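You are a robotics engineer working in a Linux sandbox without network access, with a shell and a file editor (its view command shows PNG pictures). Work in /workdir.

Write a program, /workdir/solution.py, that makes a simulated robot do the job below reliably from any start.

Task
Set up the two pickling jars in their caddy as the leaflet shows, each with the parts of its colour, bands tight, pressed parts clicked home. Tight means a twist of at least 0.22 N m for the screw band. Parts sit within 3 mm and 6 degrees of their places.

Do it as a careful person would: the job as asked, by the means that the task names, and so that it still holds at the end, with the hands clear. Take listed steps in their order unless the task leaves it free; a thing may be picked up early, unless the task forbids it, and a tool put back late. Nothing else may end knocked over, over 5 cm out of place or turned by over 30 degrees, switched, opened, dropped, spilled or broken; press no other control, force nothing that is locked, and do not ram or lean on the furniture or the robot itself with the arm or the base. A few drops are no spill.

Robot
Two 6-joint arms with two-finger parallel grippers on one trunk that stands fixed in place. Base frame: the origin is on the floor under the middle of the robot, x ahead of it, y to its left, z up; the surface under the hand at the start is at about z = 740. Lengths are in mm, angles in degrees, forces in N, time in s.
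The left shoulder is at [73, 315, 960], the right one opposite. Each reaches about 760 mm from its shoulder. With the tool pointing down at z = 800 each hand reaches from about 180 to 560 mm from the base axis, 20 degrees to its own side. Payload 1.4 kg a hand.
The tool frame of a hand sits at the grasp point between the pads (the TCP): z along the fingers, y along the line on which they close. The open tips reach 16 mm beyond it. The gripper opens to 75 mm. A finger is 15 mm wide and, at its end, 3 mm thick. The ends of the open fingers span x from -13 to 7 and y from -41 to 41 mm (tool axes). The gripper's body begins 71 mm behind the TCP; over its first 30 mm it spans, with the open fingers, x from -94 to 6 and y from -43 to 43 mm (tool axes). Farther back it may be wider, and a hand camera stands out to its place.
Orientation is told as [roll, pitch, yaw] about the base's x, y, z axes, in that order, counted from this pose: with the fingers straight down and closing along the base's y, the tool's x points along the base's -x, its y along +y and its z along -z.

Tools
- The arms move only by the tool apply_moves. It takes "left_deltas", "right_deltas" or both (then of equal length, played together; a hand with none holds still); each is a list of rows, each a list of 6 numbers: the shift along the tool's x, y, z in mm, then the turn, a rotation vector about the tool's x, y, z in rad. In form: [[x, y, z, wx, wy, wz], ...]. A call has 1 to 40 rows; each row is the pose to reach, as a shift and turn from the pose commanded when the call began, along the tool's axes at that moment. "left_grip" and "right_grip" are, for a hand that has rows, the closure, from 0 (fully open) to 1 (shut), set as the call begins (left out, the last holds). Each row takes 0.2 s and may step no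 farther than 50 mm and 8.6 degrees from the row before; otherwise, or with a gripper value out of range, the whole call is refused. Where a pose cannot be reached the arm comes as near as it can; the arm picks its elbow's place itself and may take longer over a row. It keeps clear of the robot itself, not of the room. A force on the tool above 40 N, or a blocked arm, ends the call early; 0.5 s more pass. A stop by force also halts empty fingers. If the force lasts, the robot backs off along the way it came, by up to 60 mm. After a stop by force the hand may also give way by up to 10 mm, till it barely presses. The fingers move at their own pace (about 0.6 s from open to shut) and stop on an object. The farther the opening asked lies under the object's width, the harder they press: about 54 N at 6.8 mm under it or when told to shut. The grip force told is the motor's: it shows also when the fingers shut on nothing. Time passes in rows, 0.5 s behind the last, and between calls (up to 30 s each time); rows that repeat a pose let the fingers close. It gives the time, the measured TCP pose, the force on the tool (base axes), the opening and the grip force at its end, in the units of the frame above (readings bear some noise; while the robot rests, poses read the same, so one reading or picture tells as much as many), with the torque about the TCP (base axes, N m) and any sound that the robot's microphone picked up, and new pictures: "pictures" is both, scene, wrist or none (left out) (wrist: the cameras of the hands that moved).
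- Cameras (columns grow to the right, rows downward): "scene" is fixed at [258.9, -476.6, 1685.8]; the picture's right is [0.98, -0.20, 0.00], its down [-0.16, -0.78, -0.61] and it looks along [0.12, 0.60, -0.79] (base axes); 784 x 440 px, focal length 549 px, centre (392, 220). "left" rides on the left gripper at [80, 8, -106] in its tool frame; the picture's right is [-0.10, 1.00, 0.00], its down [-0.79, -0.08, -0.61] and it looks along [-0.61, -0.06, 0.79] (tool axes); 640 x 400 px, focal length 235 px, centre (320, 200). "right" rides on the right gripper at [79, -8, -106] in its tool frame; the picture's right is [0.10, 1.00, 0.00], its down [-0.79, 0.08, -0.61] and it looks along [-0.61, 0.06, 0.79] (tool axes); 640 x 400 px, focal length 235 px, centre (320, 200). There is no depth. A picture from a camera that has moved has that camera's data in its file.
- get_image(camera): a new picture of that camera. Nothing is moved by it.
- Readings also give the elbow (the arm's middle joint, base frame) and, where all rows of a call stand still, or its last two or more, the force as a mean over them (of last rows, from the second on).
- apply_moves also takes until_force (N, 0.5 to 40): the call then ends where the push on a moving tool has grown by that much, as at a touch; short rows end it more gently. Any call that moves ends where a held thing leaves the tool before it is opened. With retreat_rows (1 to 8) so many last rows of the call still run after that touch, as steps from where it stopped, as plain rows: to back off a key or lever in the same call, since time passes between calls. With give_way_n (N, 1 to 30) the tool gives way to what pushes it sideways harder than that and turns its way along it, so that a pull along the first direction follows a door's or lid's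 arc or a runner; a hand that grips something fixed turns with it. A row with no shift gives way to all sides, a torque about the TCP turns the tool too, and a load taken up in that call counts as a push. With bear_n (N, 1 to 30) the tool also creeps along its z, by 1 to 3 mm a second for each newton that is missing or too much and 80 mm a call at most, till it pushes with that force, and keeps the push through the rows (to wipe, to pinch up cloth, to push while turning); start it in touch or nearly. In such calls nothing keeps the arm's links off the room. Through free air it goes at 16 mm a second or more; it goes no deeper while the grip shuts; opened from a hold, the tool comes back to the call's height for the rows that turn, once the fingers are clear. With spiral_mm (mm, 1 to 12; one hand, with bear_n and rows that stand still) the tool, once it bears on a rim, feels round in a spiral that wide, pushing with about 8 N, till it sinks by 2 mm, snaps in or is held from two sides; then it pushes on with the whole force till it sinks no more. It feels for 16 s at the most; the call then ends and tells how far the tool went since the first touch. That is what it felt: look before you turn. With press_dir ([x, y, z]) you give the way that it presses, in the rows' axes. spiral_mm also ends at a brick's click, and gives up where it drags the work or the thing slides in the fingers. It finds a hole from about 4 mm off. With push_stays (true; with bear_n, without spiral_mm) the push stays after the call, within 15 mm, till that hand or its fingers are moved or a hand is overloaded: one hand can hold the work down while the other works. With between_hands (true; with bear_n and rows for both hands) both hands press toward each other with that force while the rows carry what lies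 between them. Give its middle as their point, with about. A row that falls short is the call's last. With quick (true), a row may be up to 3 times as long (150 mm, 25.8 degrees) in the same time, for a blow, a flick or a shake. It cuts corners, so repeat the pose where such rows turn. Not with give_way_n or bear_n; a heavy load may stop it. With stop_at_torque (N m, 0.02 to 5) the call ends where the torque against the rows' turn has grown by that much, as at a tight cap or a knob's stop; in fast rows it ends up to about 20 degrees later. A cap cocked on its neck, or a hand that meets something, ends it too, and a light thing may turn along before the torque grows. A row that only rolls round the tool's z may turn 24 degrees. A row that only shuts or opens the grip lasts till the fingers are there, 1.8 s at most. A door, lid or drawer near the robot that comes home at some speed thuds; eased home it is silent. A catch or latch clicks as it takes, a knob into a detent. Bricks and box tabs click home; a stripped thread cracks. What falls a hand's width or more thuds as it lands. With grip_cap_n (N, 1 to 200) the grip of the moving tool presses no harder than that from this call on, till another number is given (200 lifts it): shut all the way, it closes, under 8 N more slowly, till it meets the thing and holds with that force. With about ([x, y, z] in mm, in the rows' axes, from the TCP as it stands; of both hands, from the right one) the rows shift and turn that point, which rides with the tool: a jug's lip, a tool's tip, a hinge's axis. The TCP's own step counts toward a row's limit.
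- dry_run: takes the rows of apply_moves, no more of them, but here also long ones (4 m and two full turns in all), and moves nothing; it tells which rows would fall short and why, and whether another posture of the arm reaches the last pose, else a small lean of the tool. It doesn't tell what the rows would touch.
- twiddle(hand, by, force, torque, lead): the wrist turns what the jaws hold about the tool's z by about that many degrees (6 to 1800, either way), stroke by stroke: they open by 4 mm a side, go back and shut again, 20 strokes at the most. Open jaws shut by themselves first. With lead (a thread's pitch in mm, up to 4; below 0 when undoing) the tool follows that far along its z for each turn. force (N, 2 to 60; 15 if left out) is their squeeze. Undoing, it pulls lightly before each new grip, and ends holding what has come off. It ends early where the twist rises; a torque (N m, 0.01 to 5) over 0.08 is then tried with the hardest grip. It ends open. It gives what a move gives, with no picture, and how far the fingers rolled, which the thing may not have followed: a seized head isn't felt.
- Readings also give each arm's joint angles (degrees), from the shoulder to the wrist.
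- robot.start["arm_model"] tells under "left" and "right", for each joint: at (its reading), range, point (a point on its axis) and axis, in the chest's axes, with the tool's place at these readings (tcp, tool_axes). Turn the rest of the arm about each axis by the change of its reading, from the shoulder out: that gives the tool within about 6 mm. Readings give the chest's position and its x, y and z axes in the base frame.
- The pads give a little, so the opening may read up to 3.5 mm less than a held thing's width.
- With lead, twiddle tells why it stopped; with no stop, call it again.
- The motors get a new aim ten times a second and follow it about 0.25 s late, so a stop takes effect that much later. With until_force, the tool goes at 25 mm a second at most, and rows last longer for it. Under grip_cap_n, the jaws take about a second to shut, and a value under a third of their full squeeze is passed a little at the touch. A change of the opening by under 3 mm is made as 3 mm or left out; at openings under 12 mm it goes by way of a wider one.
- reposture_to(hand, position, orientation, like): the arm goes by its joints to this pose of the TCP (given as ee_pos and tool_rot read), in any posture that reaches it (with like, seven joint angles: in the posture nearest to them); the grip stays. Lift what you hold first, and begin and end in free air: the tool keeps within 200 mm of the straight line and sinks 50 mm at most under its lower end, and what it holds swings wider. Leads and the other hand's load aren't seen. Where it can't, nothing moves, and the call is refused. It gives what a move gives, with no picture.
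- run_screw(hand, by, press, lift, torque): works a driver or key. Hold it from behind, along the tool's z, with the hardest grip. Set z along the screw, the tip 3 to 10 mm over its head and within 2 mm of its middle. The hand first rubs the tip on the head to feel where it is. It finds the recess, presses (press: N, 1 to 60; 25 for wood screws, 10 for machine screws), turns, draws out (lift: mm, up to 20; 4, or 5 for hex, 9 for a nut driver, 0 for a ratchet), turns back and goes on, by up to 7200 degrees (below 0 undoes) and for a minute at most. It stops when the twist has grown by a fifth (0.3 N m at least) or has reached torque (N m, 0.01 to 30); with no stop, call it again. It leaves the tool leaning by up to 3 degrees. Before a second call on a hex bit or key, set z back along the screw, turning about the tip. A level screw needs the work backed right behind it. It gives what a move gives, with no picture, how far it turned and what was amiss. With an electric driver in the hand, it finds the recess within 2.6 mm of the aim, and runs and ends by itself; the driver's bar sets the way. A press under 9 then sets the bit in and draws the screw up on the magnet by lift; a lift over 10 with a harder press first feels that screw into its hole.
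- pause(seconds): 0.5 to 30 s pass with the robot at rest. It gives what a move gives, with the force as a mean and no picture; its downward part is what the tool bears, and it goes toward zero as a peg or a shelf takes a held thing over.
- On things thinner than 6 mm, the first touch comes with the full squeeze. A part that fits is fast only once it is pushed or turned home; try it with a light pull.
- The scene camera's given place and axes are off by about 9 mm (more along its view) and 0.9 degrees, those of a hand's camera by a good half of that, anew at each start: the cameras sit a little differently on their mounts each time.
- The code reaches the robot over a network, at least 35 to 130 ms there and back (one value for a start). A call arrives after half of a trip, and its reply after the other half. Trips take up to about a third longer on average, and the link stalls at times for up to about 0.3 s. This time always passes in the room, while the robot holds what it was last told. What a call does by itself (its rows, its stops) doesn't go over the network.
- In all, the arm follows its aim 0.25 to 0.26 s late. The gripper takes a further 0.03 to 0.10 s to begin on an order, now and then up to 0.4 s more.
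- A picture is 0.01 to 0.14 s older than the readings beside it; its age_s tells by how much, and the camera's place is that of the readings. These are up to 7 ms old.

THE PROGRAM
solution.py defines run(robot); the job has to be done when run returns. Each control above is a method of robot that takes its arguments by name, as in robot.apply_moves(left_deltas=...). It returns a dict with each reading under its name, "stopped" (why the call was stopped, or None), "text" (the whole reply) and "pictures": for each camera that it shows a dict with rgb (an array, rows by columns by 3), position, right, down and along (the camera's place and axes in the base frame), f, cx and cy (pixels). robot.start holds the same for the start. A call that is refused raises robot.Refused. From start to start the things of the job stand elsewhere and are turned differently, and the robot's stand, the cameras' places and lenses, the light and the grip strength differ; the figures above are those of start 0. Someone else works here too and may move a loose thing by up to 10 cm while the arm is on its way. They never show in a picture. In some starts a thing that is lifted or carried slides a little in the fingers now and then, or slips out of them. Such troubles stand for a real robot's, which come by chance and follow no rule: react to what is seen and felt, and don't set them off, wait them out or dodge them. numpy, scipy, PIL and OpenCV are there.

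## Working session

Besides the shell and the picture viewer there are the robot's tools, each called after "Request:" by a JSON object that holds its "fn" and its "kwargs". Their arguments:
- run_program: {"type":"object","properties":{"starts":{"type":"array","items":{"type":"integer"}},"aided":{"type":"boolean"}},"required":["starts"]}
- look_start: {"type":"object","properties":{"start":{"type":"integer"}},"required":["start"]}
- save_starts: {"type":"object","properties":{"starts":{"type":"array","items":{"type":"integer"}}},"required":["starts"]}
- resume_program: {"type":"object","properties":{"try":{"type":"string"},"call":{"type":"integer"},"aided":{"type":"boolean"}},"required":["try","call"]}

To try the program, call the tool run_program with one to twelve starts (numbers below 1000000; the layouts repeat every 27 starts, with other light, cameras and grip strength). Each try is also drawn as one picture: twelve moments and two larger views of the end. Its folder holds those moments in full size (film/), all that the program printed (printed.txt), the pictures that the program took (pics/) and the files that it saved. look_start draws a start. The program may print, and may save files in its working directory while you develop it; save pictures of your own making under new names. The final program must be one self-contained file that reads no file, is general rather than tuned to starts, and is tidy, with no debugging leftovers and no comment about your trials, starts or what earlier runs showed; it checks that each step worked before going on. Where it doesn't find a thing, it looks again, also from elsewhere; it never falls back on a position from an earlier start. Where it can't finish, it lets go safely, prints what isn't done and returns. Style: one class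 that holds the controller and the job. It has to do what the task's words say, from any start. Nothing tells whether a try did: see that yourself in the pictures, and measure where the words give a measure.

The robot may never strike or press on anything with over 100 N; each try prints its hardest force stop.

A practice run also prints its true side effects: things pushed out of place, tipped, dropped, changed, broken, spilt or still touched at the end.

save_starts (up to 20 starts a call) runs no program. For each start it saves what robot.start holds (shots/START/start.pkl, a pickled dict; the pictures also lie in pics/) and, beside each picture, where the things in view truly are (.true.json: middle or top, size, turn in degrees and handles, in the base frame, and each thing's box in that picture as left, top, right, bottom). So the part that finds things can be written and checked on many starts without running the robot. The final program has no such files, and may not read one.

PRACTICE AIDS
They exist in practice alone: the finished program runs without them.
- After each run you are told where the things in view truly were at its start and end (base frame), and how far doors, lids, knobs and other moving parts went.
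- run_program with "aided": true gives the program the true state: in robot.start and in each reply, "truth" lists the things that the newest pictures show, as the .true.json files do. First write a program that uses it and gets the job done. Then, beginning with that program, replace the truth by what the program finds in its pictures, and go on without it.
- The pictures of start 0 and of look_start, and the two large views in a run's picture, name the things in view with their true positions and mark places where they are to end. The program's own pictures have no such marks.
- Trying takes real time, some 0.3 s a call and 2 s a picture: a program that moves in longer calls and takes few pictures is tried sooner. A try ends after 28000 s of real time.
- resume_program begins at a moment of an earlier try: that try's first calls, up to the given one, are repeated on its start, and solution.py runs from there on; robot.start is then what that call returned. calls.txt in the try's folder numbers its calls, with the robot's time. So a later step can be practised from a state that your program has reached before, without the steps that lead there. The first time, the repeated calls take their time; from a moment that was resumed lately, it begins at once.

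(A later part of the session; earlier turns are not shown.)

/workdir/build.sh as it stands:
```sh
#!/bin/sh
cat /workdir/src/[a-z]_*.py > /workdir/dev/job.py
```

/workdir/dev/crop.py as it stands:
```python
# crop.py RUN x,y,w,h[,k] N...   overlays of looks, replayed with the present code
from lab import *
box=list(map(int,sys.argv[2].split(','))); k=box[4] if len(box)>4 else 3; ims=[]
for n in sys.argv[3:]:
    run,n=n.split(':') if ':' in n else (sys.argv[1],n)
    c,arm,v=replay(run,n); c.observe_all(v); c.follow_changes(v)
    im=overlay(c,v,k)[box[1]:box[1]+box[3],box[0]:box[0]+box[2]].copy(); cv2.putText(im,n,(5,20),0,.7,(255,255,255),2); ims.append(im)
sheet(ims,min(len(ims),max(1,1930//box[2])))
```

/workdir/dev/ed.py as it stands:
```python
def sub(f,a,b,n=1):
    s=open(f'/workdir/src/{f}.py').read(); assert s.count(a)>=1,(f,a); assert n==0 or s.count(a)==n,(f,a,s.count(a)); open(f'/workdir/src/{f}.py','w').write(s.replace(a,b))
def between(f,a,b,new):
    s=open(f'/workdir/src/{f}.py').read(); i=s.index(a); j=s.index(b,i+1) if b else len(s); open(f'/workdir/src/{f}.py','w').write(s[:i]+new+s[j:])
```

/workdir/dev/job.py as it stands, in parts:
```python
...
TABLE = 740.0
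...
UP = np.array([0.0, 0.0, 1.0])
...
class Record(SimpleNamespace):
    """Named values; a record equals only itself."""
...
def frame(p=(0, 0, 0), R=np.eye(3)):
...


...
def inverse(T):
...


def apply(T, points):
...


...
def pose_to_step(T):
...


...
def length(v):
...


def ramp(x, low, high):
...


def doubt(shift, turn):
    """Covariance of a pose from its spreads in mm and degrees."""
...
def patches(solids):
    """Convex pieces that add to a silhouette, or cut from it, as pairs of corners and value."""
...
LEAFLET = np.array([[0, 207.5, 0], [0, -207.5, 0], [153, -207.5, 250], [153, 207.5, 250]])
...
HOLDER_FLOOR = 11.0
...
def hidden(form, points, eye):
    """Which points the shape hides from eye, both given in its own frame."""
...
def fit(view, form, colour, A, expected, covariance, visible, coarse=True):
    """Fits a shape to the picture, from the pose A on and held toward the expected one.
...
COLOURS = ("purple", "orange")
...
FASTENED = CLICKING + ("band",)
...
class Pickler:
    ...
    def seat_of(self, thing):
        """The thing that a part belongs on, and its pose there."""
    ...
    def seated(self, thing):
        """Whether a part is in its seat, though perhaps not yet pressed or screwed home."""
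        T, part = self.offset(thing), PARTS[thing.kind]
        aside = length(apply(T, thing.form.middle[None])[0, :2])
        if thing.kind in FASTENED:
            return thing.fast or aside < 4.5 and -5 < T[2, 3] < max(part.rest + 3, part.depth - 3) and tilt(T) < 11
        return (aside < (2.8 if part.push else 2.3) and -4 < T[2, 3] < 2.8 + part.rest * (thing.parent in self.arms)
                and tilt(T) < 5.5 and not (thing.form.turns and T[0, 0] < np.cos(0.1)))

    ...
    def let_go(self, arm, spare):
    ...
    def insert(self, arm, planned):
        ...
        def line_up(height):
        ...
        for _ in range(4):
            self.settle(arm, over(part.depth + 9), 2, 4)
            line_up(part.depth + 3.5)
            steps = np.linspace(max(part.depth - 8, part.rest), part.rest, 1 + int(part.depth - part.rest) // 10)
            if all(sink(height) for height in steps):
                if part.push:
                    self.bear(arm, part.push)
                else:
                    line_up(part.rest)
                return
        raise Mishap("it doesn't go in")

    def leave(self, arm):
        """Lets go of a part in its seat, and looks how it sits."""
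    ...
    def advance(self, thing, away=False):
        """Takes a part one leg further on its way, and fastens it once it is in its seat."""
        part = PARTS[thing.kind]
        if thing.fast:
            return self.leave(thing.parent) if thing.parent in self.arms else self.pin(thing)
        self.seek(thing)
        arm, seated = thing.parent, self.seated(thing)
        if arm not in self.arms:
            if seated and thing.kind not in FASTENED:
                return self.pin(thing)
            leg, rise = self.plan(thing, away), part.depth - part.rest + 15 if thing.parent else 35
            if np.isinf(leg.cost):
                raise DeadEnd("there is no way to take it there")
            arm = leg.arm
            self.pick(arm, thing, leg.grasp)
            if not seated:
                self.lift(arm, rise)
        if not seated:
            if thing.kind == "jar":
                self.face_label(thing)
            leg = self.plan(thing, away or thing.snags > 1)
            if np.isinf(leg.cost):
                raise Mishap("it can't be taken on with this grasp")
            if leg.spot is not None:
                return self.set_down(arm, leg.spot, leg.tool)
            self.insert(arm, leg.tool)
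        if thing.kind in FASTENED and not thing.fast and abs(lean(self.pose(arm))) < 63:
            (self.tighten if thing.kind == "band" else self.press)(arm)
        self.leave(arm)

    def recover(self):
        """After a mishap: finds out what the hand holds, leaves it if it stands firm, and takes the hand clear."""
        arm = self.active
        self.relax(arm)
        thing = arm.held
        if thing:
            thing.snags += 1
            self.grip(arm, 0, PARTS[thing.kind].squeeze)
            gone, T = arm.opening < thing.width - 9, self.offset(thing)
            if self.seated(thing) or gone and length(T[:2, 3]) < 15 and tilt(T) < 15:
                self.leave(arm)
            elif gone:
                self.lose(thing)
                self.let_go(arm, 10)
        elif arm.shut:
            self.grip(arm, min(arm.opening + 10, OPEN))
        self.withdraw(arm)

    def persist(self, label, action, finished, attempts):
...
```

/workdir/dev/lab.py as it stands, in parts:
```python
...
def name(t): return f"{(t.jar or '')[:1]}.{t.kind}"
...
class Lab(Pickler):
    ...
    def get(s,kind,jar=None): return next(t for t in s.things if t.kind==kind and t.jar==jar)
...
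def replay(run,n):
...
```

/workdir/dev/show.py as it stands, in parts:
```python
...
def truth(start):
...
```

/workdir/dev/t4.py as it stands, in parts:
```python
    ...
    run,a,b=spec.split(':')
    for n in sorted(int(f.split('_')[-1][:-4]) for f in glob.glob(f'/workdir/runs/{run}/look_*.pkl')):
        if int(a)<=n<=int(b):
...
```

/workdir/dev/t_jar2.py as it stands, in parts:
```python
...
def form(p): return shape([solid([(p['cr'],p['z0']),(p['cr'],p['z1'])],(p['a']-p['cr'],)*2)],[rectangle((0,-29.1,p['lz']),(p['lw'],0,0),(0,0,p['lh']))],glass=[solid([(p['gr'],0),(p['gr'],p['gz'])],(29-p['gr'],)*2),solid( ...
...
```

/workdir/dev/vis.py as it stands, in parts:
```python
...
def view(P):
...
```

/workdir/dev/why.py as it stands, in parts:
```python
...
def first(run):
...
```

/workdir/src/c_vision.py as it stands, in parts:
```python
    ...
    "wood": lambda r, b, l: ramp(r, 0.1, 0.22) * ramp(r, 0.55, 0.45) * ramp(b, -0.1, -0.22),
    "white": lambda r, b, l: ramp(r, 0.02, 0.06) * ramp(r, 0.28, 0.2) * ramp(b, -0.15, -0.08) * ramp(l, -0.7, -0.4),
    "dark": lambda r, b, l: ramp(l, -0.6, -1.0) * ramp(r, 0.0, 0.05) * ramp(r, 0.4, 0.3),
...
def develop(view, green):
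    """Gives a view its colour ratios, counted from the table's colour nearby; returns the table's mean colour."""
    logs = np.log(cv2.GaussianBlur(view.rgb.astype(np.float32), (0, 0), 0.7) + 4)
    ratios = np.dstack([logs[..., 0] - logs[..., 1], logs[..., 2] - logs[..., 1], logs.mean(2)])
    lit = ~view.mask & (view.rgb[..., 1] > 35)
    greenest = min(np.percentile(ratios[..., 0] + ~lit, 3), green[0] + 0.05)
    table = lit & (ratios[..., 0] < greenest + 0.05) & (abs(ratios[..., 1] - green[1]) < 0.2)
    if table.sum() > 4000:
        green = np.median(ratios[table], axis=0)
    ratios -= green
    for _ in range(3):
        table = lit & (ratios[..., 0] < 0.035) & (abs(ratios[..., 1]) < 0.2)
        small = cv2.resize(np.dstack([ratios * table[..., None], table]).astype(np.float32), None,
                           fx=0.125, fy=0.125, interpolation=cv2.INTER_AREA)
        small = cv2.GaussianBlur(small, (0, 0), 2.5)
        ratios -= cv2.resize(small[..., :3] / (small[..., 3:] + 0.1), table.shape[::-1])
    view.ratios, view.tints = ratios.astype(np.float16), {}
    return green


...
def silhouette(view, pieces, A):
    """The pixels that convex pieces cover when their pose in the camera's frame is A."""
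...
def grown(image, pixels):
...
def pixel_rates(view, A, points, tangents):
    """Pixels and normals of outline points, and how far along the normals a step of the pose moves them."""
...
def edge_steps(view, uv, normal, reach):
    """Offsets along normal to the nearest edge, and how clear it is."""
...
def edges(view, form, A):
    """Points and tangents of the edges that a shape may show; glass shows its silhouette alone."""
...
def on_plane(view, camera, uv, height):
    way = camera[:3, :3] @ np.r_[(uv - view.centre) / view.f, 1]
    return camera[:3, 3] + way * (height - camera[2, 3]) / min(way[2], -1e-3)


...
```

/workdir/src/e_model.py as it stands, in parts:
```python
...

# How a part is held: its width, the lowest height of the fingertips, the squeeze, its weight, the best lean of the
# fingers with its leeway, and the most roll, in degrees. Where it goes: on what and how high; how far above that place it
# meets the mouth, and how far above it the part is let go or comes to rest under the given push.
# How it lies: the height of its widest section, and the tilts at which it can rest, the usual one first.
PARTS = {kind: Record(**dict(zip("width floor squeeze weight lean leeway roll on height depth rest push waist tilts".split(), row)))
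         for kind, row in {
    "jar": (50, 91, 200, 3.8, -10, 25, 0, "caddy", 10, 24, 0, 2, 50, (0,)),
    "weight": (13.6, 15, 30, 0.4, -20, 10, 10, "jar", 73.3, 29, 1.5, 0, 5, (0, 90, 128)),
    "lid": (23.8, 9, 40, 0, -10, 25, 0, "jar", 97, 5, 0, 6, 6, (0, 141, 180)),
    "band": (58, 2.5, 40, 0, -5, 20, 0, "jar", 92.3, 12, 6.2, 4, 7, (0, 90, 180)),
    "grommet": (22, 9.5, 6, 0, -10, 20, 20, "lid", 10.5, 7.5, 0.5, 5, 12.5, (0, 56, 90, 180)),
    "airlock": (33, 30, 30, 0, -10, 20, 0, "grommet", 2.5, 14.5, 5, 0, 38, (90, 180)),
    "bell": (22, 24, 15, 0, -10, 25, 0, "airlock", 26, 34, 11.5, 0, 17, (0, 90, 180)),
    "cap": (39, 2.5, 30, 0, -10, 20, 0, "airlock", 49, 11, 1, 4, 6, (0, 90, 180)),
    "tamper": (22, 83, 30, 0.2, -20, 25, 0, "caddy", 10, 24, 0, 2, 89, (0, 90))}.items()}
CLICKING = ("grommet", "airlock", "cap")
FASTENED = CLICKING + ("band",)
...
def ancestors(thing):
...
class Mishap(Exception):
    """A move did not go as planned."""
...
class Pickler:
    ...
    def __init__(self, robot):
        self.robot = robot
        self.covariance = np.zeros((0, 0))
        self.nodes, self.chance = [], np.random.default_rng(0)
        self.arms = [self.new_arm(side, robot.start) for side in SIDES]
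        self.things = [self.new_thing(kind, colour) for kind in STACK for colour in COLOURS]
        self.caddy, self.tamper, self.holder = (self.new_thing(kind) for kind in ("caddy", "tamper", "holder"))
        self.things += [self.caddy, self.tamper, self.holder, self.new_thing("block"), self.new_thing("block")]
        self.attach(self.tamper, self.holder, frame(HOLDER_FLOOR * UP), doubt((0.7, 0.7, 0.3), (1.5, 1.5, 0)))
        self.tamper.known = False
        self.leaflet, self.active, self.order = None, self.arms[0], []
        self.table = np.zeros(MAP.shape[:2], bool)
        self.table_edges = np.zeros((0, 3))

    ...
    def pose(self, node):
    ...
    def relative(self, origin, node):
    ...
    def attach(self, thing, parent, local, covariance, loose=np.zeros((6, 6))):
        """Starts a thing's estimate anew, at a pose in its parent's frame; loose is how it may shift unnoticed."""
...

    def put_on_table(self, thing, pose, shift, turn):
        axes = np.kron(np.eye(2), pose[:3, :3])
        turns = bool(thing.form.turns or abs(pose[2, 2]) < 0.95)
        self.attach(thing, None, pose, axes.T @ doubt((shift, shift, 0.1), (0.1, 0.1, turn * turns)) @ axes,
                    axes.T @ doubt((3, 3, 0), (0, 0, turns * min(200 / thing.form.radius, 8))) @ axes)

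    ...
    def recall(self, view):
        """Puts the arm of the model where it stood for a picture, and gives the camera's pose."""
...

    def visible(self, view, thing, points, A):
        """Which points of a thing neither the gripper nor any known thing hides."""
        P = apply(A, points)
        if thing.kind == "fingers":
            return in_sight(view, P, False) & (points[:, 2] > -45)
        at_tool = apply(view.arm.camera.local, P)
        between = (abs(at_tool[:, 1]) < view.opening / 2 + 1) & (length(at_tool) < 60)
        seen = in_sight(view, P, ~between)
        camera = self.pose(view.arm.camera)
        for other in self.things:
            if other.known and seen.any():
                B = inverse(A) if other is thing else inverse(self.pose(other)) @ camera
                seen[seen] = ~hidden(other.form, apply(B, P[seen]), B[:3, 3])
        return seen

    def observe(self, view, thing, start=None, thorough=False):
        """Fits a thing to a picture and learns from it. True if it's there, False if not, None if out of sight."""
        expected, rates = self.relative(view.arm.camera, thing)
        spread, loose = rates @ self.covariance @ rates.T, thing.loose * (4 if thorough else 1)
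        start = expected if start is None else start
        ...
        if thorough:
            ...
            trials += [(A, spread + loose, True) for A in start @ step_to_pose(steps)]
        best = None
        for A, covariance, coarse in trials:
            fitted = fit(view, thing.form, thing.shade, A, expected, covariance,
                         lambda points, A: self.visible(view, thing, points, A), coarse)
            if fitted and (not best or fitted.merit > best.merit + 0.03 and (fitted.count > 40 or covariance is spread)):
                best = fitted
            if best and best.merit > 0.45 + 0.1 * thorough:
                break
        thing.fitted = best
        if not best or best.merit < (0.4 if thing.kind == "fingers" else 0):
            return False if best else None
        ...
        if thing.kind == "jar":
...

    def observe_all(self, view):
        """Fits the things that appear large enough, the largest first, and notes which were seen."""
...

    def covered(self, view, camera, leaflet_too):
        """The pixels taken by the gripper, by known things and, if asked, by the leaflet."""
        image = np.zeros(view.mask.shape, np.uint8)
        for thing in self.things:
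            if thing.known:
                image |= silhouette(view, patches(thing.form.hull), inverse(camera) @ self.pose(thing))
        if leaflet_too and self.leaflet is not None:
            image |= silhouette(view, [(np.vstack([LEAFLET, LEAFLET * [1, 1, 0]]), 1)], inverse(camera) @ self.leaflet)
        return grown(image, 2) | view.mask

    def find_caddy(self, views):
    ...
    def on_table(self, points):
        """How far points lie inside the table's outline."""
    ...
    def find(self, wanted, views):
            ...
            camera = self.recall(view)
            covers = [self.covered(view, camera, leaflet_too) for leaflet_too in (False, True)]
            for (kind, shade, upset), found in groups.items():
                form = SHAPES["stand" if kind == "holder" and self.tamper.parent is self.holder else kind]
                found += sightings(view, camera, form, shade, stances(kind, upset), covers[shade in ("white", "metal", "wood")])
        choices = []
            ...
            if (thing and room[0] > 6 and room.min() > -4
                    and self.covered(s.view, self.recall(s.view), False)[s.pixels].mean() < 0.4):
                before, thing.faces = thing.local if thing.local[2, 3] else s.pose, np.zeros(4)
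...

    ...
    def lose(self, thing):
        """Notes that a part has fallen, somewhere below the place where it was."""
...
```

```bash
cd /workdir/dev; python - <<'E'
from ed import *
sub('c_vision','''ramp(r, 0.02, 0.06) * ramp(r, 0.28, 0.2) * ramp(b, -0.15, -0.08) * ramp(l, -0.7, -0.4)''','''ramp(r, 0.02, 0.06) * ramp(r, 0.38, 0.3) * ramp(b, -0.19, -0.11) * ramp(l, -0.7, -0.4)''')
sub('c_vision','''(view.rgb[..., 1] > 35)''','''(view.rgb[..., 1] > 24)''')
sub('c_vision','''    for _ in range(3):
        table = lit''','''    for _ in range(5):
        table = lit''')
sub('c_vision','''    way = camera[:3, :3] @ np.r_[(uv - view.centre) / view.f, 1]
    return camera[:3, 3] + way * (height - camera[2, 3]) / min(way[2], -1e-3)''','''    way = (uv - view.centre) / view.f @ camera[:3, :2].T + camera[:3, 2]
    return camera[:3, 3] + way * (height - camera[2, 3]) / np.minimum(way[..., 2:], -1e-3)''')
sub('e_model','''    def covered(self, view, camera, leaflet_too):
        """The pixels taken by the gripper, by known things and, if asked, by the leaflet."""
        image = np.zeros(view.mask.shape, np.uint8)
        for thing in self.things:
            if thing.known:
                image |= silhouette(view, patches(thing.form.hull), inverse(camera) @ self.pose(thing))
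        if leaflet_too and self.leaflet is not None:
            image |= silhouette(view, [(np.vstack([LEAFLET, LEAFLET * [1, 1, 0]]), 1)], inverse(camera) @ self.leaflet)
        return grown(image, 2) | view.mask
''','''    def covered(self, view, camera, shade):
        """The pixels taken by the gripper, by known things, and by surroundings that may look like this shade."""
        image = np.zeros(view.mask.shape, np.uint8)
        for thing in self.things:
            if thing.known:
                image |= silhouette(view, patches(thing.form.hull), inverse(camera) @ self.pose(thing))
        if shade in ("white", "metal", "wood"):
            image |= silhouette(view, [(np.vstack([LEAFLET, LEAFLET * [1, 1, 0]]), 1)], inverse(camera) @ self.leaflet)
        if shade in ("white", "metal"):
            image |= self.on_table(on_plane(view, camera, np.dstack(np.indices(image.shape)[::-1]), TABLE)) < 0
        return grown(image, 2) | view.mask
''')
sub('e_model','''            covers = [self.covered(view, camera, leaflet_too) for leaflet_too in (False, True)]
''','''            covers = {shade: self.covered(view, camera, shade) for shade in {thing.shade for thing in wanted}}
''')
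sub('e_model','''covers[shade in ("white", "metal", "wood")])''','''covers[shade])''')
sub('e_model','''self.covered(s.view, self.recall(s.view), False)''','''self.covered(s.view, self.recall(s.view), None)''')
sub('e_model','''    def visible(self, view, thing, points, A):
        """Which points of a thing neither the gripper nor any known thing hides."""''','''    def visible(self, view, thing, points, A, absent=None):
        """Which points of a thing neither the gripper nor any known thing hides, but for the absent one."""''')
sub('e_model','''            if other.known and seen.any():''','''            if other.known and other is not absent and seen.any():''')
sub('e_model','''    def observe(self, view, thing, start''','''    def backdrop(self, view, thing):
        """Points, in the camera's frame, on the edges of what a part belongs on, and how clearly each of them shows."""
        places, marks = [], []
        for other in ancestors(self.seat_of(thing)[0])[:2]:
            A = self.relative(view.arm.camera, other)[0]
            points, tangents = edges(view, other.form, A)
            uv, normal, _ = pixel_rates(view, A, points, tangents)
            offsets, clear = edge_steps(view, uv, normal, 1.5)
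            seen = self.visible(view, other, points, A, thing)
            places.append(apply(A, points[seen]))
            marks.append((clear * (abs(offsets) < 0.8))[seen])
        return np.vstack(places), np.concatenate(marks)

    def observe(self, view, thing, start''')
sub('e_model','''        best = None
        for A, covariance, coarse in trials:
            fitted = fit(view, thing.form, thing.shade, A, expected, covariance,
                         lambda points, A: self.visible(view, thing, points, A), coarse)
            if fitted and (not best or fitted.merit > best.merit + 0.03 and (fitted.count > 40 or covariance is spread)):
                best = fitted
''','''        best, mistakable = None, thing.shade in COLOURS and thing.parent and not (thing.done or thing.fast)
        backdrop, marks = self.backdrop(view, thing) if mistakable else (None, None)
        for A, covariance, coarse in trials:
            fitted = fit(view, thing.form, thing.shade, A, expected, covariance,
                         lambda points, A: self.visible(view, thing, points, A), coarse)
            if fitted and mistakable:
                behind = hidden(thing.form, apply(inverse(fitted.A), backdrop), inverse(fitted.A)[:3, 3])
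                fitted.merit -= 2 * max(marks[behind].sum() / (behind.sum() + 6) - 0.3, 0)
            margin = 0.03 if covariance is spread or not thing.parent else 0.14
            if fitted and (not best or fitted.merit > best.merit + margin and (fitted.count > 40 or covariance is spread)):
                best = fitted
''')
# parts table
between('e_model','# How a part is held','CLICKING =','''# How a part is held: its width, the lowest height of the fingertips, the squeeze, its weight, the best lean of the
# fingers with its leeway, and the most roll, in degrees. Where it goes: on what and how high; how far above that place it
# meets the mouth, below which height it stays in when let go, and at which it is let go or rests under the given push.
# How it lies: the height of its widest section, and the tilts at which it can rest, the usual one first.
COLUMNS = "width floor squeeze weight lean leeway roll on height depth stays rest push waist tilts".split()
PARTS = {kind: Record(**dict(zip(COLUMNS, row))) for kind, row in {
    "jar": (50, 91, 200, 3.8, -10, 25, 0, "caddy", 10, 24, 2.8, 0, 2, 50, (0,)),
    "weight": (13.6, 15, 30, 0.4, -20, 10, 10, "jar", 73.3, 29, 4.3, 1.5, 0, 5, (0, 90, 128)),
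    "lid": (23.8, 9, 40, 0, -10, 25, 0, "jar", 97, 5, 2.8, 0, 6, 6, (0, 141, 180)),
    "band": (58, 2.5, 40, 0, -5, 20, 0, "jar", 92.3, 12, 9.2, 6.2, 4, 7, (0, 90, 180)),
    "grommet": (22, 9.5, 6, 0, -10, 20, 20, "lid", 10.5, 7.5, 3, 2, 6, 12.5, (0, 56, 90, 180)),
    "airlock": (33, 30, 30, 0, -10, 20, 0, "grommet", 2.5, 14.5, 11.5, 5, 0, 38, (90, 180)),
    "bell": (22, 24, 15, 0, -10, 25, 0, "airlock", 26, 34, 14.3, 11.5, 0, 17, (0, 90, 180)),
    "cap": (39, 2.5, 30, 0, -10, 20, 0, "airlock", 49, 11, 8, 1, 4, 6, (0, 90, 180)),
    "tamper": (22, 83, 30, 0.2, -20, 25, 0, "caddy", 10, 24, 2.8, 0, 2, 89, (0, 90))}.items()}
''')
sub('h_work','''-5 < T[2, 3] < max(part.rest + 3, part.depth - 3) and''','''-5 < T[2, 3] < part.stays and''')
sub('h_work','''-4 < T[2, 3] < 2.8 + part.rest * (thing.parent in self.arms)''','''-4 < T[2, 3] < (part.stays if thing.parent in self.arms else 2.8)''')
sub('i_job','''            (self.tighten if thing.kind == "band" else self.press)(arm)
        self.leave(arm)
''','''            (self.tighten if thing.kind == "band" else self.press)(arm)
        if thing.kind in FASTENED and not self.seated(thing):
            raise Mishap("it doesn't go home")
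        self.leave(arm)
''')
sub('i_job','''            elif gone:
                self.lose(thing)
                self.let_go(arm, 10)
''','''            elif gone:
                self.lose(thing)
                self.let_go(arm, 10)
                if thing is self.tamper and length(thing.local[:2, 3] - self.holder.local[:2, 3]) < 20:
                    self.stand_tamper()
                    thing.misses = 1
''')
sub('e_model','''        self.attach(self.tamper, self.holder, frame(HOLDER_FLOOR * UP), doubt((0.7, 0.7, 0.3), (1.5, 1.5, 0)))
        self.tamper.known = False
''','''        self.stand_tamper()
''')
sub('e_model','''    def put_on_table(self''','''    def stand_tamper(self):
        self.attach(self.tamper, self.holder, frame(HOLDER_FLOOR * UP), doubt((0.7, 0.7, 0.3), (1.5, 1.5, 0)))
        self.tamper.known, self.tamper.upset = self.holder.known, False

    def put_on_table(self''')
E
cd ..; ./build.sh; cd dev
cat > t5.py <<'E'
from lab import *
for spec in sys.argv[1:]:
    run,a,b=spec.split(':')
    for n in sorted(int(f.split('_')[-1][:-4]) for f in glob.glob(f'/workdir/runs/{run}/look_*.pkl')):
        if int(a)<=n<=int(b):
            c,arm,v=replay(run,n); L={t:t.local for t in c.things}; c.observe_all(v)
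            for t in c.things:
                if t.kind in PARTS and t.known and not t.done and t.parent is not None and t.parent is not c.holder and t.seen is not None and t.fitted:
                    d=pose_to_step(inverse(L[t])@t.local)
                    if not t.seen or t.fitted.merit<.12 or length(d[:3])>1.5: print(run[-2:],n,name(t),'held' if t.parent in c.arms else 'seat',t.seen,t.fitted.count,f'sup {t.fitted.support:.2f} merit {t.fitted.merit:.2f} moved {length(d[:3]):.1f} {np.degrees(length(d[3:])):.1f}')
E
(python t5.py 028_start34:390:450 028_start29:545:565 028_start29:597:603 028_start29:715:726 028_start29:753:757 028_start32:30:900 > /tmp/a.txt) & python t5.py 028_start28:30:774 028_start35:30:1200 > /tmp/b.txt; wait; cat /tmp/a.txt /tmp/b.txt
```

```text
34 440 p.grommet seat False 59 sup 0.40 merit -0.32 moved 0.0 0.0
34 443 p.grommet seat False 68 sup 0.41 merit -0.36 moved 0.1 0.0
34 446 p.grommet seat False 79 sup 0.19 merit -0.72 moved 0.0 0.0
29 548 p.airlock held True 203 sup 0.41 merit 0.06 moved 0.4 0.4
29 551 p.airlock held True 202 sup 0.43 merit 0.08 moved 0.2 0.1
29 562 p.airlock held True 202 sup 0.44 merit 0.09 moved 0.2 0.2
29 597 p.airlock seat False 14 sup 0.29 merit -0.06 moved 0.0 0.0
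29 600 p.airlock seat False 174 sup 0.47 merit -0.16 moved 0.0 0.0
29 603 p.airlock seat False 189 sup 0.29 merit -0.43 moved 0.1 0.0
29 717 p.airlock seat False 143 sup 0.34 merit -0.52 moved 0.0 0.0
29 717 o.airlock held True 207 sup 0.51 merit 0.07 moved 0.2 0.7
29 720 p.airlock seat False 142 sup 0.33 merit -0.62 moved 0.0 0.0
29 726 p.airlock seat False 143 sup 0.38 merit -0.24 moved 0.0 0.0
29 726 o.airlock held True 207 sup 0.41 merit 0.06 moved 0.3 0.1
29 753 p.airlock seat False 140 sup 0.33 merit -0.37 moved 0.0 0.0
29 753 o.airlock seat False 163 sup 0.63 merit -0.26 moved 0.0 0.0
29 757 p.airlock seat False 157 sup 0.26 merit -0.52 moved 0.0 0.0
29 757 o.airlock seat False 174 sup 0.26 merit -0.71 moved 0.2 0.0
32 41 p.jar held True 291 sup 0.62 merit 0.27 moved 3.3 1.2
32 188 p.lid held True 180 sup 0.64 merit 0.29 moved 1.5 0.8
32 288 p.band seat True 225 sup 0.81 merit 0.46 moved 1.8 0.3
32 346 p.band seat True 213 sup 0.82 merit 0.47 moved 1.6 0.4
32 437 p.grommet held False 60 sup 0.38 merit -0.03 moved 0.1 0.0
32 440 p.grommet held True 60 sup 0.45 merit 0.10 moved 0.2 0.1
32 541 p.airlock seat True 248 sup 0.61 merit 0.26 moved 2.3 0.4
28 59 p.jar seat True 245 sup 0.80 merit 0.45 moved 1.9 1.1
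28 71 o.jar held True 283 sup 0.65 merit 0.30 moved 2.3 1.2
28 237 p.band seat True 254 sup 0.80 merit 0.45 moved 1.6 0.3
28 249 p.band seat True 250 sup 0.84 merit 0.49 moved 1.7 0.2
28 262 p.band seat False 146 sup 0.33 merit -0.03 moved 0.0 0.0
28 272 p.band seat True 235 sup 0.84 merit 0.49 moved 3.9 0.3
28 389 p.grommet held True 62 sup 0.43 merit 0.03 moved 0.3 0.4
28 391 p.grommet held True 62 sup 0.47 merit 0.12 moved 0.1 0.1
28 583 o.airlock seat True 226 sup 0.64 merit 0.29 moved 1.6 0.6
28 755 .tamper held True 171 sup 0.66 merit 0.31 moved 2.4 1.2
28 772 .tamper seat True 111 sup 0.72 merit 0.37 moved 1.9 0.6
35 92 p.jar seat True 252 sup 0.69 merit 0.34 moved 2.4 0.3
35 183 p.lid held True 182 sup 0.67 merit 0.32 moved 2.5 1.6
35 763 o.airlock seat True 224 sup 0.60 merit 0.05 moved 1.6 0.3
35 787 o.airlock seat True 186 sup 0.69 merit 0.34 moved 1.8 1.4
35 871 p.airlock held True 212 sup 0.54 merit 0.19 moved 8.8 6.3
35 881 p.airlock held True 216 sup 0.46 merit 0.08 moved 0.1 0.1
35 1103 p.cap seat True 116 sup 0.61 merit 0.26 moved 2.1 0.5
35 1136 .tamper held True 177 sup 0.66 merit 0.31 moved 1.8 0.9
35 1154 .tamper seat True 123 sup 0.69 merit 0.34 moved 1.5 0.3
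```

```bash
cd /workdir/dev; sed -n '/look 837/,/== p.bell\|== o.bell/p' ../runs/028_start35/log.txt | cut -c1-170 | head -40; ls ../runs/028_start35 | grep -E 'look_8[3-9]' | tr '\n' ' '; python crop.py 028_start35 720,330,480,480,3 $(ls ../runs/028_start35 | grep -E 'look_8[5-9]' | sed 's/look_//;s/.pkl//' | head -8)
```

```text
   look 837: p.lid(27,0.94,0.64) p.band(85,0.98,0.52) p.grommet(32,0.97,1.00) p.airlock(279,0.51,0.60) off [-4.  -4.  28.6] tilt 0.9
   look 846: p.lid(23,0.72,0.67) p.band(206,0.99,0.54) p.grommet(31,0.85,0.85) p.airlock(252,0.47,0.61) off [-2.  -0.2 15.9] tilt 0.3
   look 851: p.lid(26,0.55,0.41) p.band(206,1.00,0.56) p.grommet(30,0.89,0.88) p.airlock(247,0.46,0.63) off [-1.2 -1.1 14.7] tilt 0.3
   look 856: p.lid(31,0.48,0.44) p.band(206,1.00,0.57) p.grommet(31,0.90,0.92) p.airlock(230,0.54,0.61) off [-0.8 -0.8 14.4] tilt 0.2
   look 861: p.lid(25,0.67,0.41) p.band(206,1.00,0.58) p.grommet(31,0.89,0.89) p.airlock(254,0.44,0.59) off [ 0.3 -0.8 16.3] tilt 0.1
  bear [862-864] 3 off [-0.6  0.1 13.2] tilt 0.9 F [1.3 1.2 0.6] Mz -0.02 w 32.2
  bear [864-866] 6 off [-4.1 -1.1  3.5] tilt 1.2 F [ 3.6  3.5 -1.7] Mz 0.0 w 32.2
   look 871: p.lid(43,0.25,0.61) p.band(206,1.00,0.50) p.grommet(26,0.84,0.87) p.airlock(212,0.58,0.54) off [ 6.1  4.1 14.3] tilt 6.6
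   look 876: p.jar!(119,0.22,0.41) p.lid(23,0.73,0.49) p.band(206,0.95,0.51) p.grommet(27,0.96,0.42) p.airlock(216,0.54,0.52) off [2.1 1.2 7. ] tilt 0.8
   look 881: p.jar!(98,0.26,0.33) p.lid(23,0.54,0.52) p.band(206,0.34,0.53) p.grommet(27,0.90,0.85) p.airlock(208,0.47,0.51) off [2.2 1.1 7.5] tilt 0.6
   look 886: p.jar!(82,0.00,0.31) p.lid(25,0.60,0.64) p.band!(207,0.30,0.44) p.grommet(38,0.89,0.76) p.airlock(216,0.50,0.52) off [ 3.3  1.9 11. ] tilt 1.1
  insert [835-886] off [ 3.3  1.9 11. ] tilt 1.1 F [ 2.5  1.8 -1.2] Mz 0.05 w 32.2
   look 890: p.grommet(23,0.74,0.42) p.airlock(235,0.81,0.66)
  leave [886-890]  F [-2.1 -3.2 -0.4] Mz 0.01 w 43.0
== p.airlock at call 890 t 1370.4 real 1558
 plan p.airlock left cost 0.1 [487. 323. 906.] yaw 0 lean -15 -> seat [487. 323. 907.] yaw -1 lean -15 (0.1s)
   look 895: p.lid!(27,1.00,0.34) p.airlock(189,0.76,0.68)
   look 898: p.lid(36,1.00,0.36) p.band(180,0.93,0.78) p.grommet(14,1.00,0.60) p.airlock(213,0.69,0.73)
  close_on [898-902] off [-0.8 -0.7  1.6] tilt 0.7 F [ 0.2 -0.1  0.8] Mz 0.01 w 31.8
   [907] heard: snap
  press [902-908] off [-1.1 -0.5  0.4] tilt 1.1 F [-0.7  0.1  0.3] Mz -0.02 w 31.5
   look 912: p.airlock(184,0.67,0.68)
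  leave [908-912]  F [-1.6 -0.1 -0.9] Mz -0.03 w 42.7
== p.airlock at call 912 t 1413.2 real 1608
 DONE p.airlock [-0.2 -0.   0.6] tilt 0.1 
== o.bell at call 912 t 1413.2 real 1608
look_83.pkl look_835.pkl look_837.pkl look_846.pkl look_851.pkl look_856.pkl look_861.pkl look_871.pkl look_876.pkl look_881.pkl look_886.pkl look_890.pkl look_895.pkl look_898.pkl 
```

View /workdir/v/a.png

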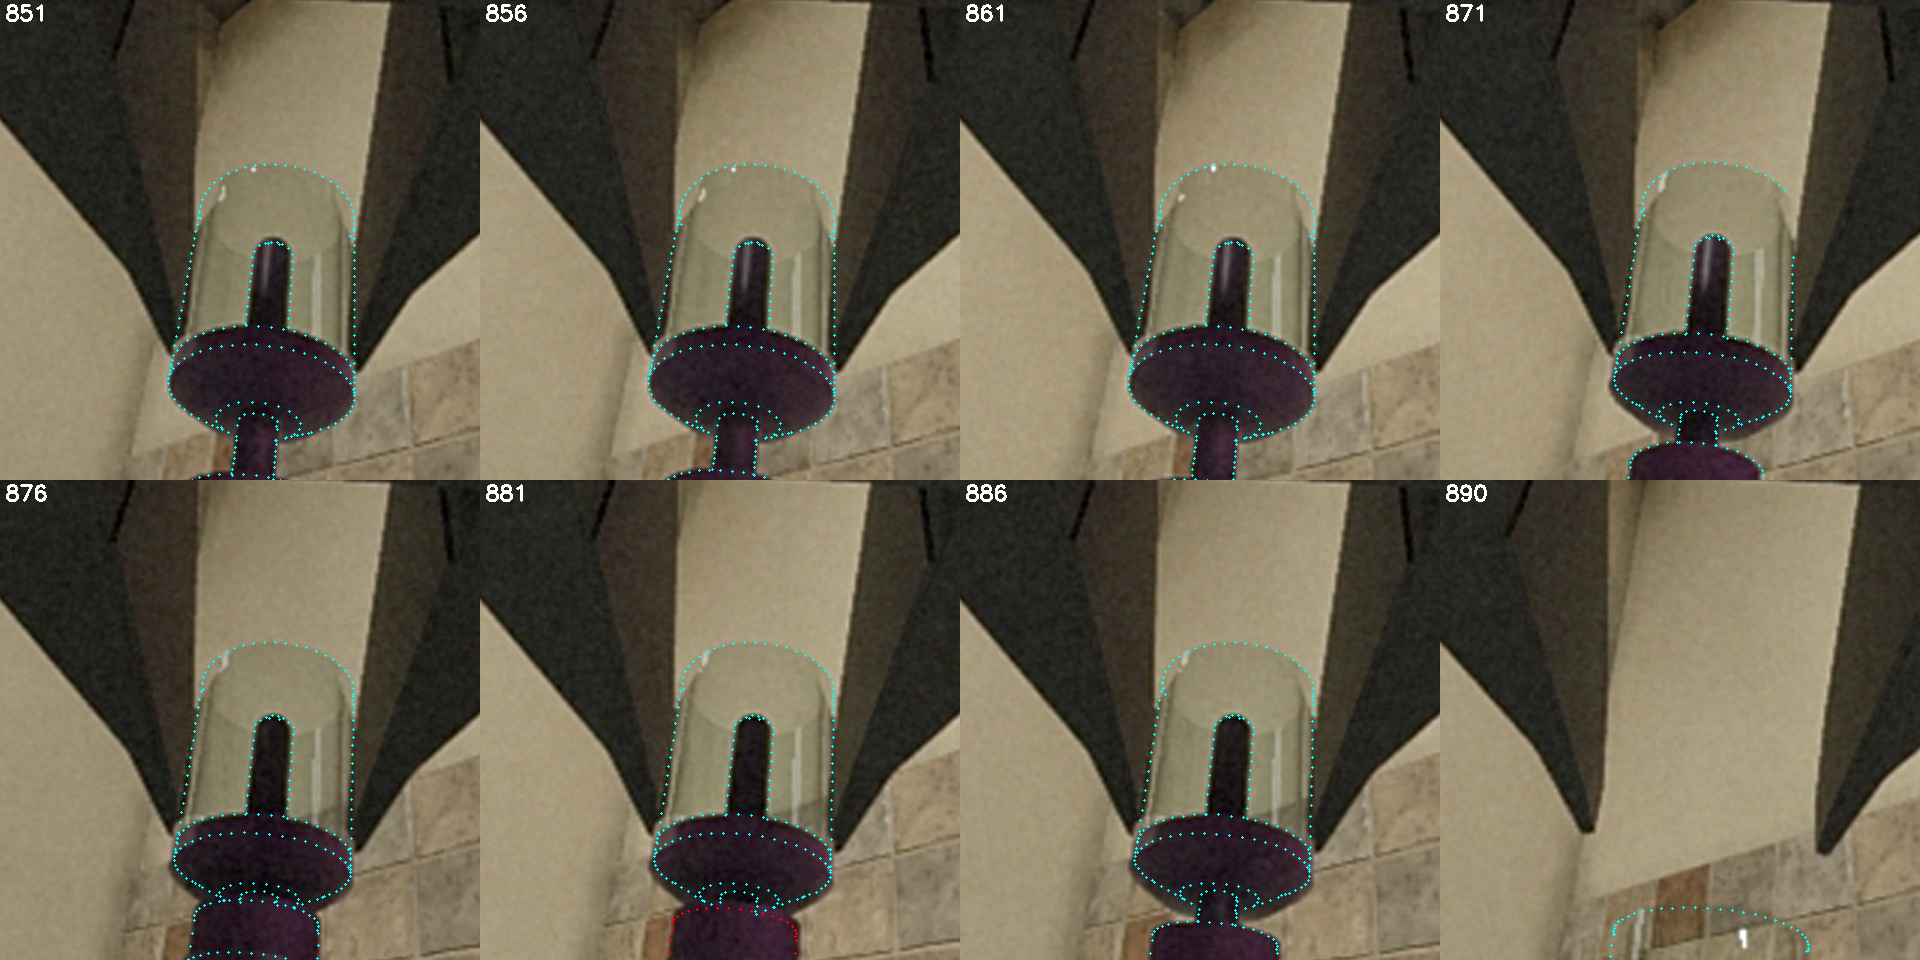

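```bash
cd /workdir/dev; python - <<'E'
from ed import *
sub('h_work','''                else:
                    line_up(part.rest)''','''                elif thing.kind not in FASTENED:
                    line_up(part.rest)''')
sub('h_work','''return thing.fast or aside < 4.5 and''','''return thing.fast or aside < 6.5 and''')
sub('e_model','''best.merit < (0.4 if thing.kind == "fingers" else 0)''','''best.merit < (0.4 if thing.kind == "fingers" else -0.08 if thing.parent in self.arms else 0)''')
E
cd ..; ./build.sh; cd dev; cat why.py; cat sim.py; python why.py 027_start26:p.bell 027_start26:o.bell 027_start26:o.lid
```

```text
from lab import *
def first(run):
    f=sorted(glob.glob(f'/workdir/runs/{run}/state_*.pkl'),key=lambda f:int(f.split('_')[-1][:-4]))[0]
    s=Lab.thaw(open(f,'rb').read()); s.order=[]; s.order=sum(s.steps(),[]); s.quiet=True; return s
def plot(s,k=.55):
    im=np.full((int(900*k),int(1700*k),3),255,np.uint8); px=lambda P:np.int32(np.c_[(850-P[:,1])*k,(950-P[:,0])*k])
    for t in s.things:
        if t.known:
            P=px(apply(s.pose(t),corners(t.form))); cv2.fillConvexPoly(im,cv2.convexHull(P),{'purple':(150,0,150),'orange':(255,140,0)}.get(t.jar if t.kind not in PLAIN else 0,(170,150,120))); cv2.putText(im,t.kind[:4],tuple(P.mean(0).astype(int).tolist()),0,.4,(0,0,0))
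    cv2.polylines(im,[px(apply(s.leaflet,LEAFLET))],True,(0,0,255))
    for a in s.arms:
        c=px(s.pose(a.base)[None,:3,3])[0]; cv2.circle(im,tuple(c.tolist()),4,(0,0,0),-1); cv2.circle(im,tuple(c.tolist()),int(660*k),(200,200,200))
    return im
if __name__=='__main__':
  ims=[]
  for arg in sys.argv[1:]:
    run,nm=arg.split(':'); s=first(run); t=next(t for t in s.things if name(t)==nm); t.width=PARTS[t.kind].width; ims.append(plot(s))
    for arm in s.arms:
        rows=[]
        for yaw in range(-180,180,5):
            for p in range(-60,1,5):
                T=hand_pose(s.pose(t)[:3,3]+pad_height(t,np.radians(p))*UP,np.radians(yaw),np.radians(p))
                q=s.joints_to(arm,raised(T,np.array([0,35.]))); m=np.degrees(joint_margin(arm.geometry,q).min())
                if m>4:
                    b=hand_balls(min(t.width+16,75)); g=s.clearance(arm,q,b,[t],[None],True).min()
                    who=[name(o) for o in s.things if o is not t and s.clearance(arm,q,b,[x for x in s.things if x is not o],[None],True).min()<g+.01]
                    rows.append((round(g,1),round(m,1),yaw,p,who if len(who)<3 else 'env'))
        print(arg,arm.side,'r',length((s.middle(t)-s.pose(arm.base)[:3,3])[:2]).round(),sorted(rows,reverse=True)[:5])
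  sheet(ims,2)
# sim.py RUN.. : plan-only walk through the job from a post-survey model
from lab import *
import lab,re
lab.log=lambda *a:None
class Sim(Lab):
    def move(s,thing,away):
        for leg_no in range(5):
            leg=s.plan(thing,away); T=s.pose(thing)@leg.grasp
            s.out.append(f"{'EARLY ' if away else ''}{name(thing)}:{leg.arm.side[0]}{leg.cost:.0f}" + ('R' if leg.spot is not None else '') + (f"({lean(T):.0f}r{np.degrees(np.arcsin(T[2,1])):.0f},{lean(leg.tool):.0f})" if leg.cost>11 else ''))
            if np.isinf(leg.cost): s.out[-1]+=f" DEAD reached={leg.reached} {s.middle(thing).round()}"; 
            else:
                arm=leg.arm; thing.width=PARTS[thing.kind].width; arm.opening=thing.width
                rise=PARTS[thing.kind].depth+18 if leg.spot is None else 25
                for a in s.arms: a.q=s.joints_to(a,hand_pose((235,400*a.outward,985),.5*a.outward,0.))
                try:
                    arm.opening=min(thing.width+16,75); q=s.joints_to(arm,raised(T,35)); s.route(arm,q); arm.q=q; arm.opening=thing.width
                    keep=thing.parent,thing.local; thing.parent,thing.local,arm.held=arm,inverse(leg.grasp),thing
                    s.route(arm,s.joints_to(arm,raised(leg.tool,rise)))
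                except Mishap as e: s.out[-1]+=' NOPATH'
                arm.held=None
            if leg.spot is None or np.isinf(leg.cost):
                if away: return
                thing.parent,thing.local=s.seat_of(thing); thing.done=True
                if thing.kind in('airlock',): 
                    leg=s.plan(thing); s.out.append(f'press{leg.cost:.0f}({lean(leg.tool):.0f})')
                return
            thing.parent,thing.local=None,leg.spot
            if away: return
for run in sys.argv[1:]:
    f=sorted(glob.glob(f'/workdir/runs/{run}/state_*.pkl'),key=lambda f:int(f.split('_')[-1][:-4]))[0]
    s=Lab.thaw(open(f,'rb').read()); s.__class__=Sim; s.out=[]; s.quiet=True; t0=time.time()
    s.order=[]; s.order=sum(s.steps(),[])
    for t in s.order[:1:-1]:
        if t.known and s.barred(t): s.move(t,True)
    for t in s.order:
        if t.known: s.move(t,False)
        else: s.out.append(name(t)+' UNKNOWN'); t.parent,t.local=s.seat_of(t); t.done=True
    print('##',run,f'{time.time()-t0:.0f}s caddy',s.middle(s.caddy).round()[:2],' '.join(o for o in s.out if 'EARLY' in o or 'DEAD' in o or 'NOPATH' in o or 'UNK' in o or '(' in o and not re.match('press[0-5][(]',o)),'relays',sum('R' in o.split(':')[-1] for o in s.out),flush=True)
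027_start26:p.bell left r 775.0 []
027_start26:p.bell right r 685.0 [(np.float64(-7.2), np.float64(13.1), -20, -60, ['p.band']), (np.float64(-9.4), np.float64(9.1), 55, -60, ['.caddy']), (np.float64(-12.4), np.float64(6.3), -15, -55, ['.caddy']), (np.float64(-12.5), np.float64(23.4), -15, -60, ['.caddy']), (np.float64(-12.8), np.float64(15.1), 30, -50, ['.caddy'])]
027_start26:o.bell left r 837.0 []
027_start26:o.bell right r 662.0 [(np.float64(0.5), np.float64(23.6), 10, -45, ['.caddy']), (np.float64(0.5), np.float64(22.7), 15, -45, ['.caddy']), (np.float64(0.5), np.float64(20.6), 20, -45, ['.caddy']), (np.float64(0.5), np.float64(17.2), 25, -45, ['.caddy']), (np.float64(0.5), np.float64(11.5), 30, -45, ['.caddy'])]
027_start26:o.lid left r 1153.0 []
027_start26:o.lid right r 702.0 [(np.float64(-7.2), np.float64(19.7), -35, -55, 'env'), (np.float64(-7.2), np.float64(19.5), -30, -55, 'env'), (np.float64(-7.2), np.float64(18.5), -40, -55, 'env'), (np.float64(-7.2), np.float64(18.0), -25, -55, 'env'), (np.float64(-7.2), np.float64(15.8), -45, -55, 'env')]
```

```bash
cd /workdir/dev; python why.py 027_start26:p.bell 025_start3:p.cap 026_start15:p.band 026_start15:o.band 024_start25:p.cap 024_start25:o.band | cut -c1-250; python - <<'E'
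from show import *
for t in truth(26): print(t['name'],t['centre'],t.get('yaw'))
E
```

```text
027_start26:p.bell left r 775.0 []
027_start26:p.bell right r 685.0 [(np.float64(-7.2), np.float64(13.1), -20, -60, ['p.band']), (np.float64(-9.4), np.float64(9.1), 55, -60, ['.caddy']), (np.float64(-12.4), np.float64(6.3), -15, -55, ['.caddy']), (np.float64(-12.5), np.float64(23.4), 
025_start3:p.cap left r 687.0 [(np.float64(-3.8), np.float64(11.1), -25, -50, ['p.band']), (np.float64(-7.1), np.float64(5.6), 10, -50, ['p.band']), (np.float64(-13.7), np.float64(26.6), -25, -55, 'env'), (np.float64(-13.7), np.float64(23.9), 10, -55
025_start3:p.cap right r 837.0 []
026_start15:p.band left r 713.0 [(np.float64(-27.2), np.float64(22.9), -15, -60, 'env'), (np.float64(-27.2), np.float64(22.3), -20, -60, 'env'), (np.float64(-27.2), np.float64(22.1), -10, -60, 'env'), (np.float64(-27.2), np.float64(20.3), -25, -60, '
026_start15:p.band right r 799.0 []
026_start15:o.band left r 306.0 []
026_start15:o.band right r 310.0 []
024_start25:p.cap left r 690.0 [(np.float64(-9.5), np.float64(7.6), -20, -50, ['.block']), (np.float64(-9.7), np.float64(8.8), 10, -50, ['.block']), (np.float64(-13.7), np.float64(26.0), 10, -55, 'env'), (np.float64(-13.7), np.float64(25.4), -20, -55
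024_start25:p.cap right r 872.0 []
024_start25:o.band left r 1003.0 []
024_start25:o.band right r 722.0 [(np.float64(-27.1), np.float64(9.9), -5, -60, 'env'), (np.float64(-27.1), np.float64(9.8), -10, -60, 'env'), (np.float64(-27.1), np.float64(7.8), 0, -60, 'env'), (np.float64(-27.1), np.float64(7.3), -15, -60, 'env')]
jar caddy [556.0, -194.0, 757.0] -91.0
cabbage jar [421.0, -151.0, 791.0] -100.0
pickle weight [392.0, -451.0, 754.0] -136.0
purple jar lid [389.0, 22.0, 749.0] -31.0
float bell [710.0, -96.0, 755.0] -54.0
carrot jar [356.0, -560.0, 791.0] 173.0
pickle weight [384.0, -69.0, 754.0] -69.0
orange jar lid [650.0, -674.0, 749.0] -144.0
float bell [712.0, -203.0, 755.0] 99.0
wooden tamper [450.0, -305.0, 803.0] -81.0
screw band [591.0, -6.0, 747.0] -92.0
purple grommet [580.0, 253.0, 748.0] 143.0
purple airlock [475.0, 123.0, 756.0] -145.0
purple dust cap [481.0, 228.0, 747.0] -58.0
screw band [503.0, -469.0, 747.0] -152.0
orange grommet [549.0, -367.0, 748.0] -121.0
```

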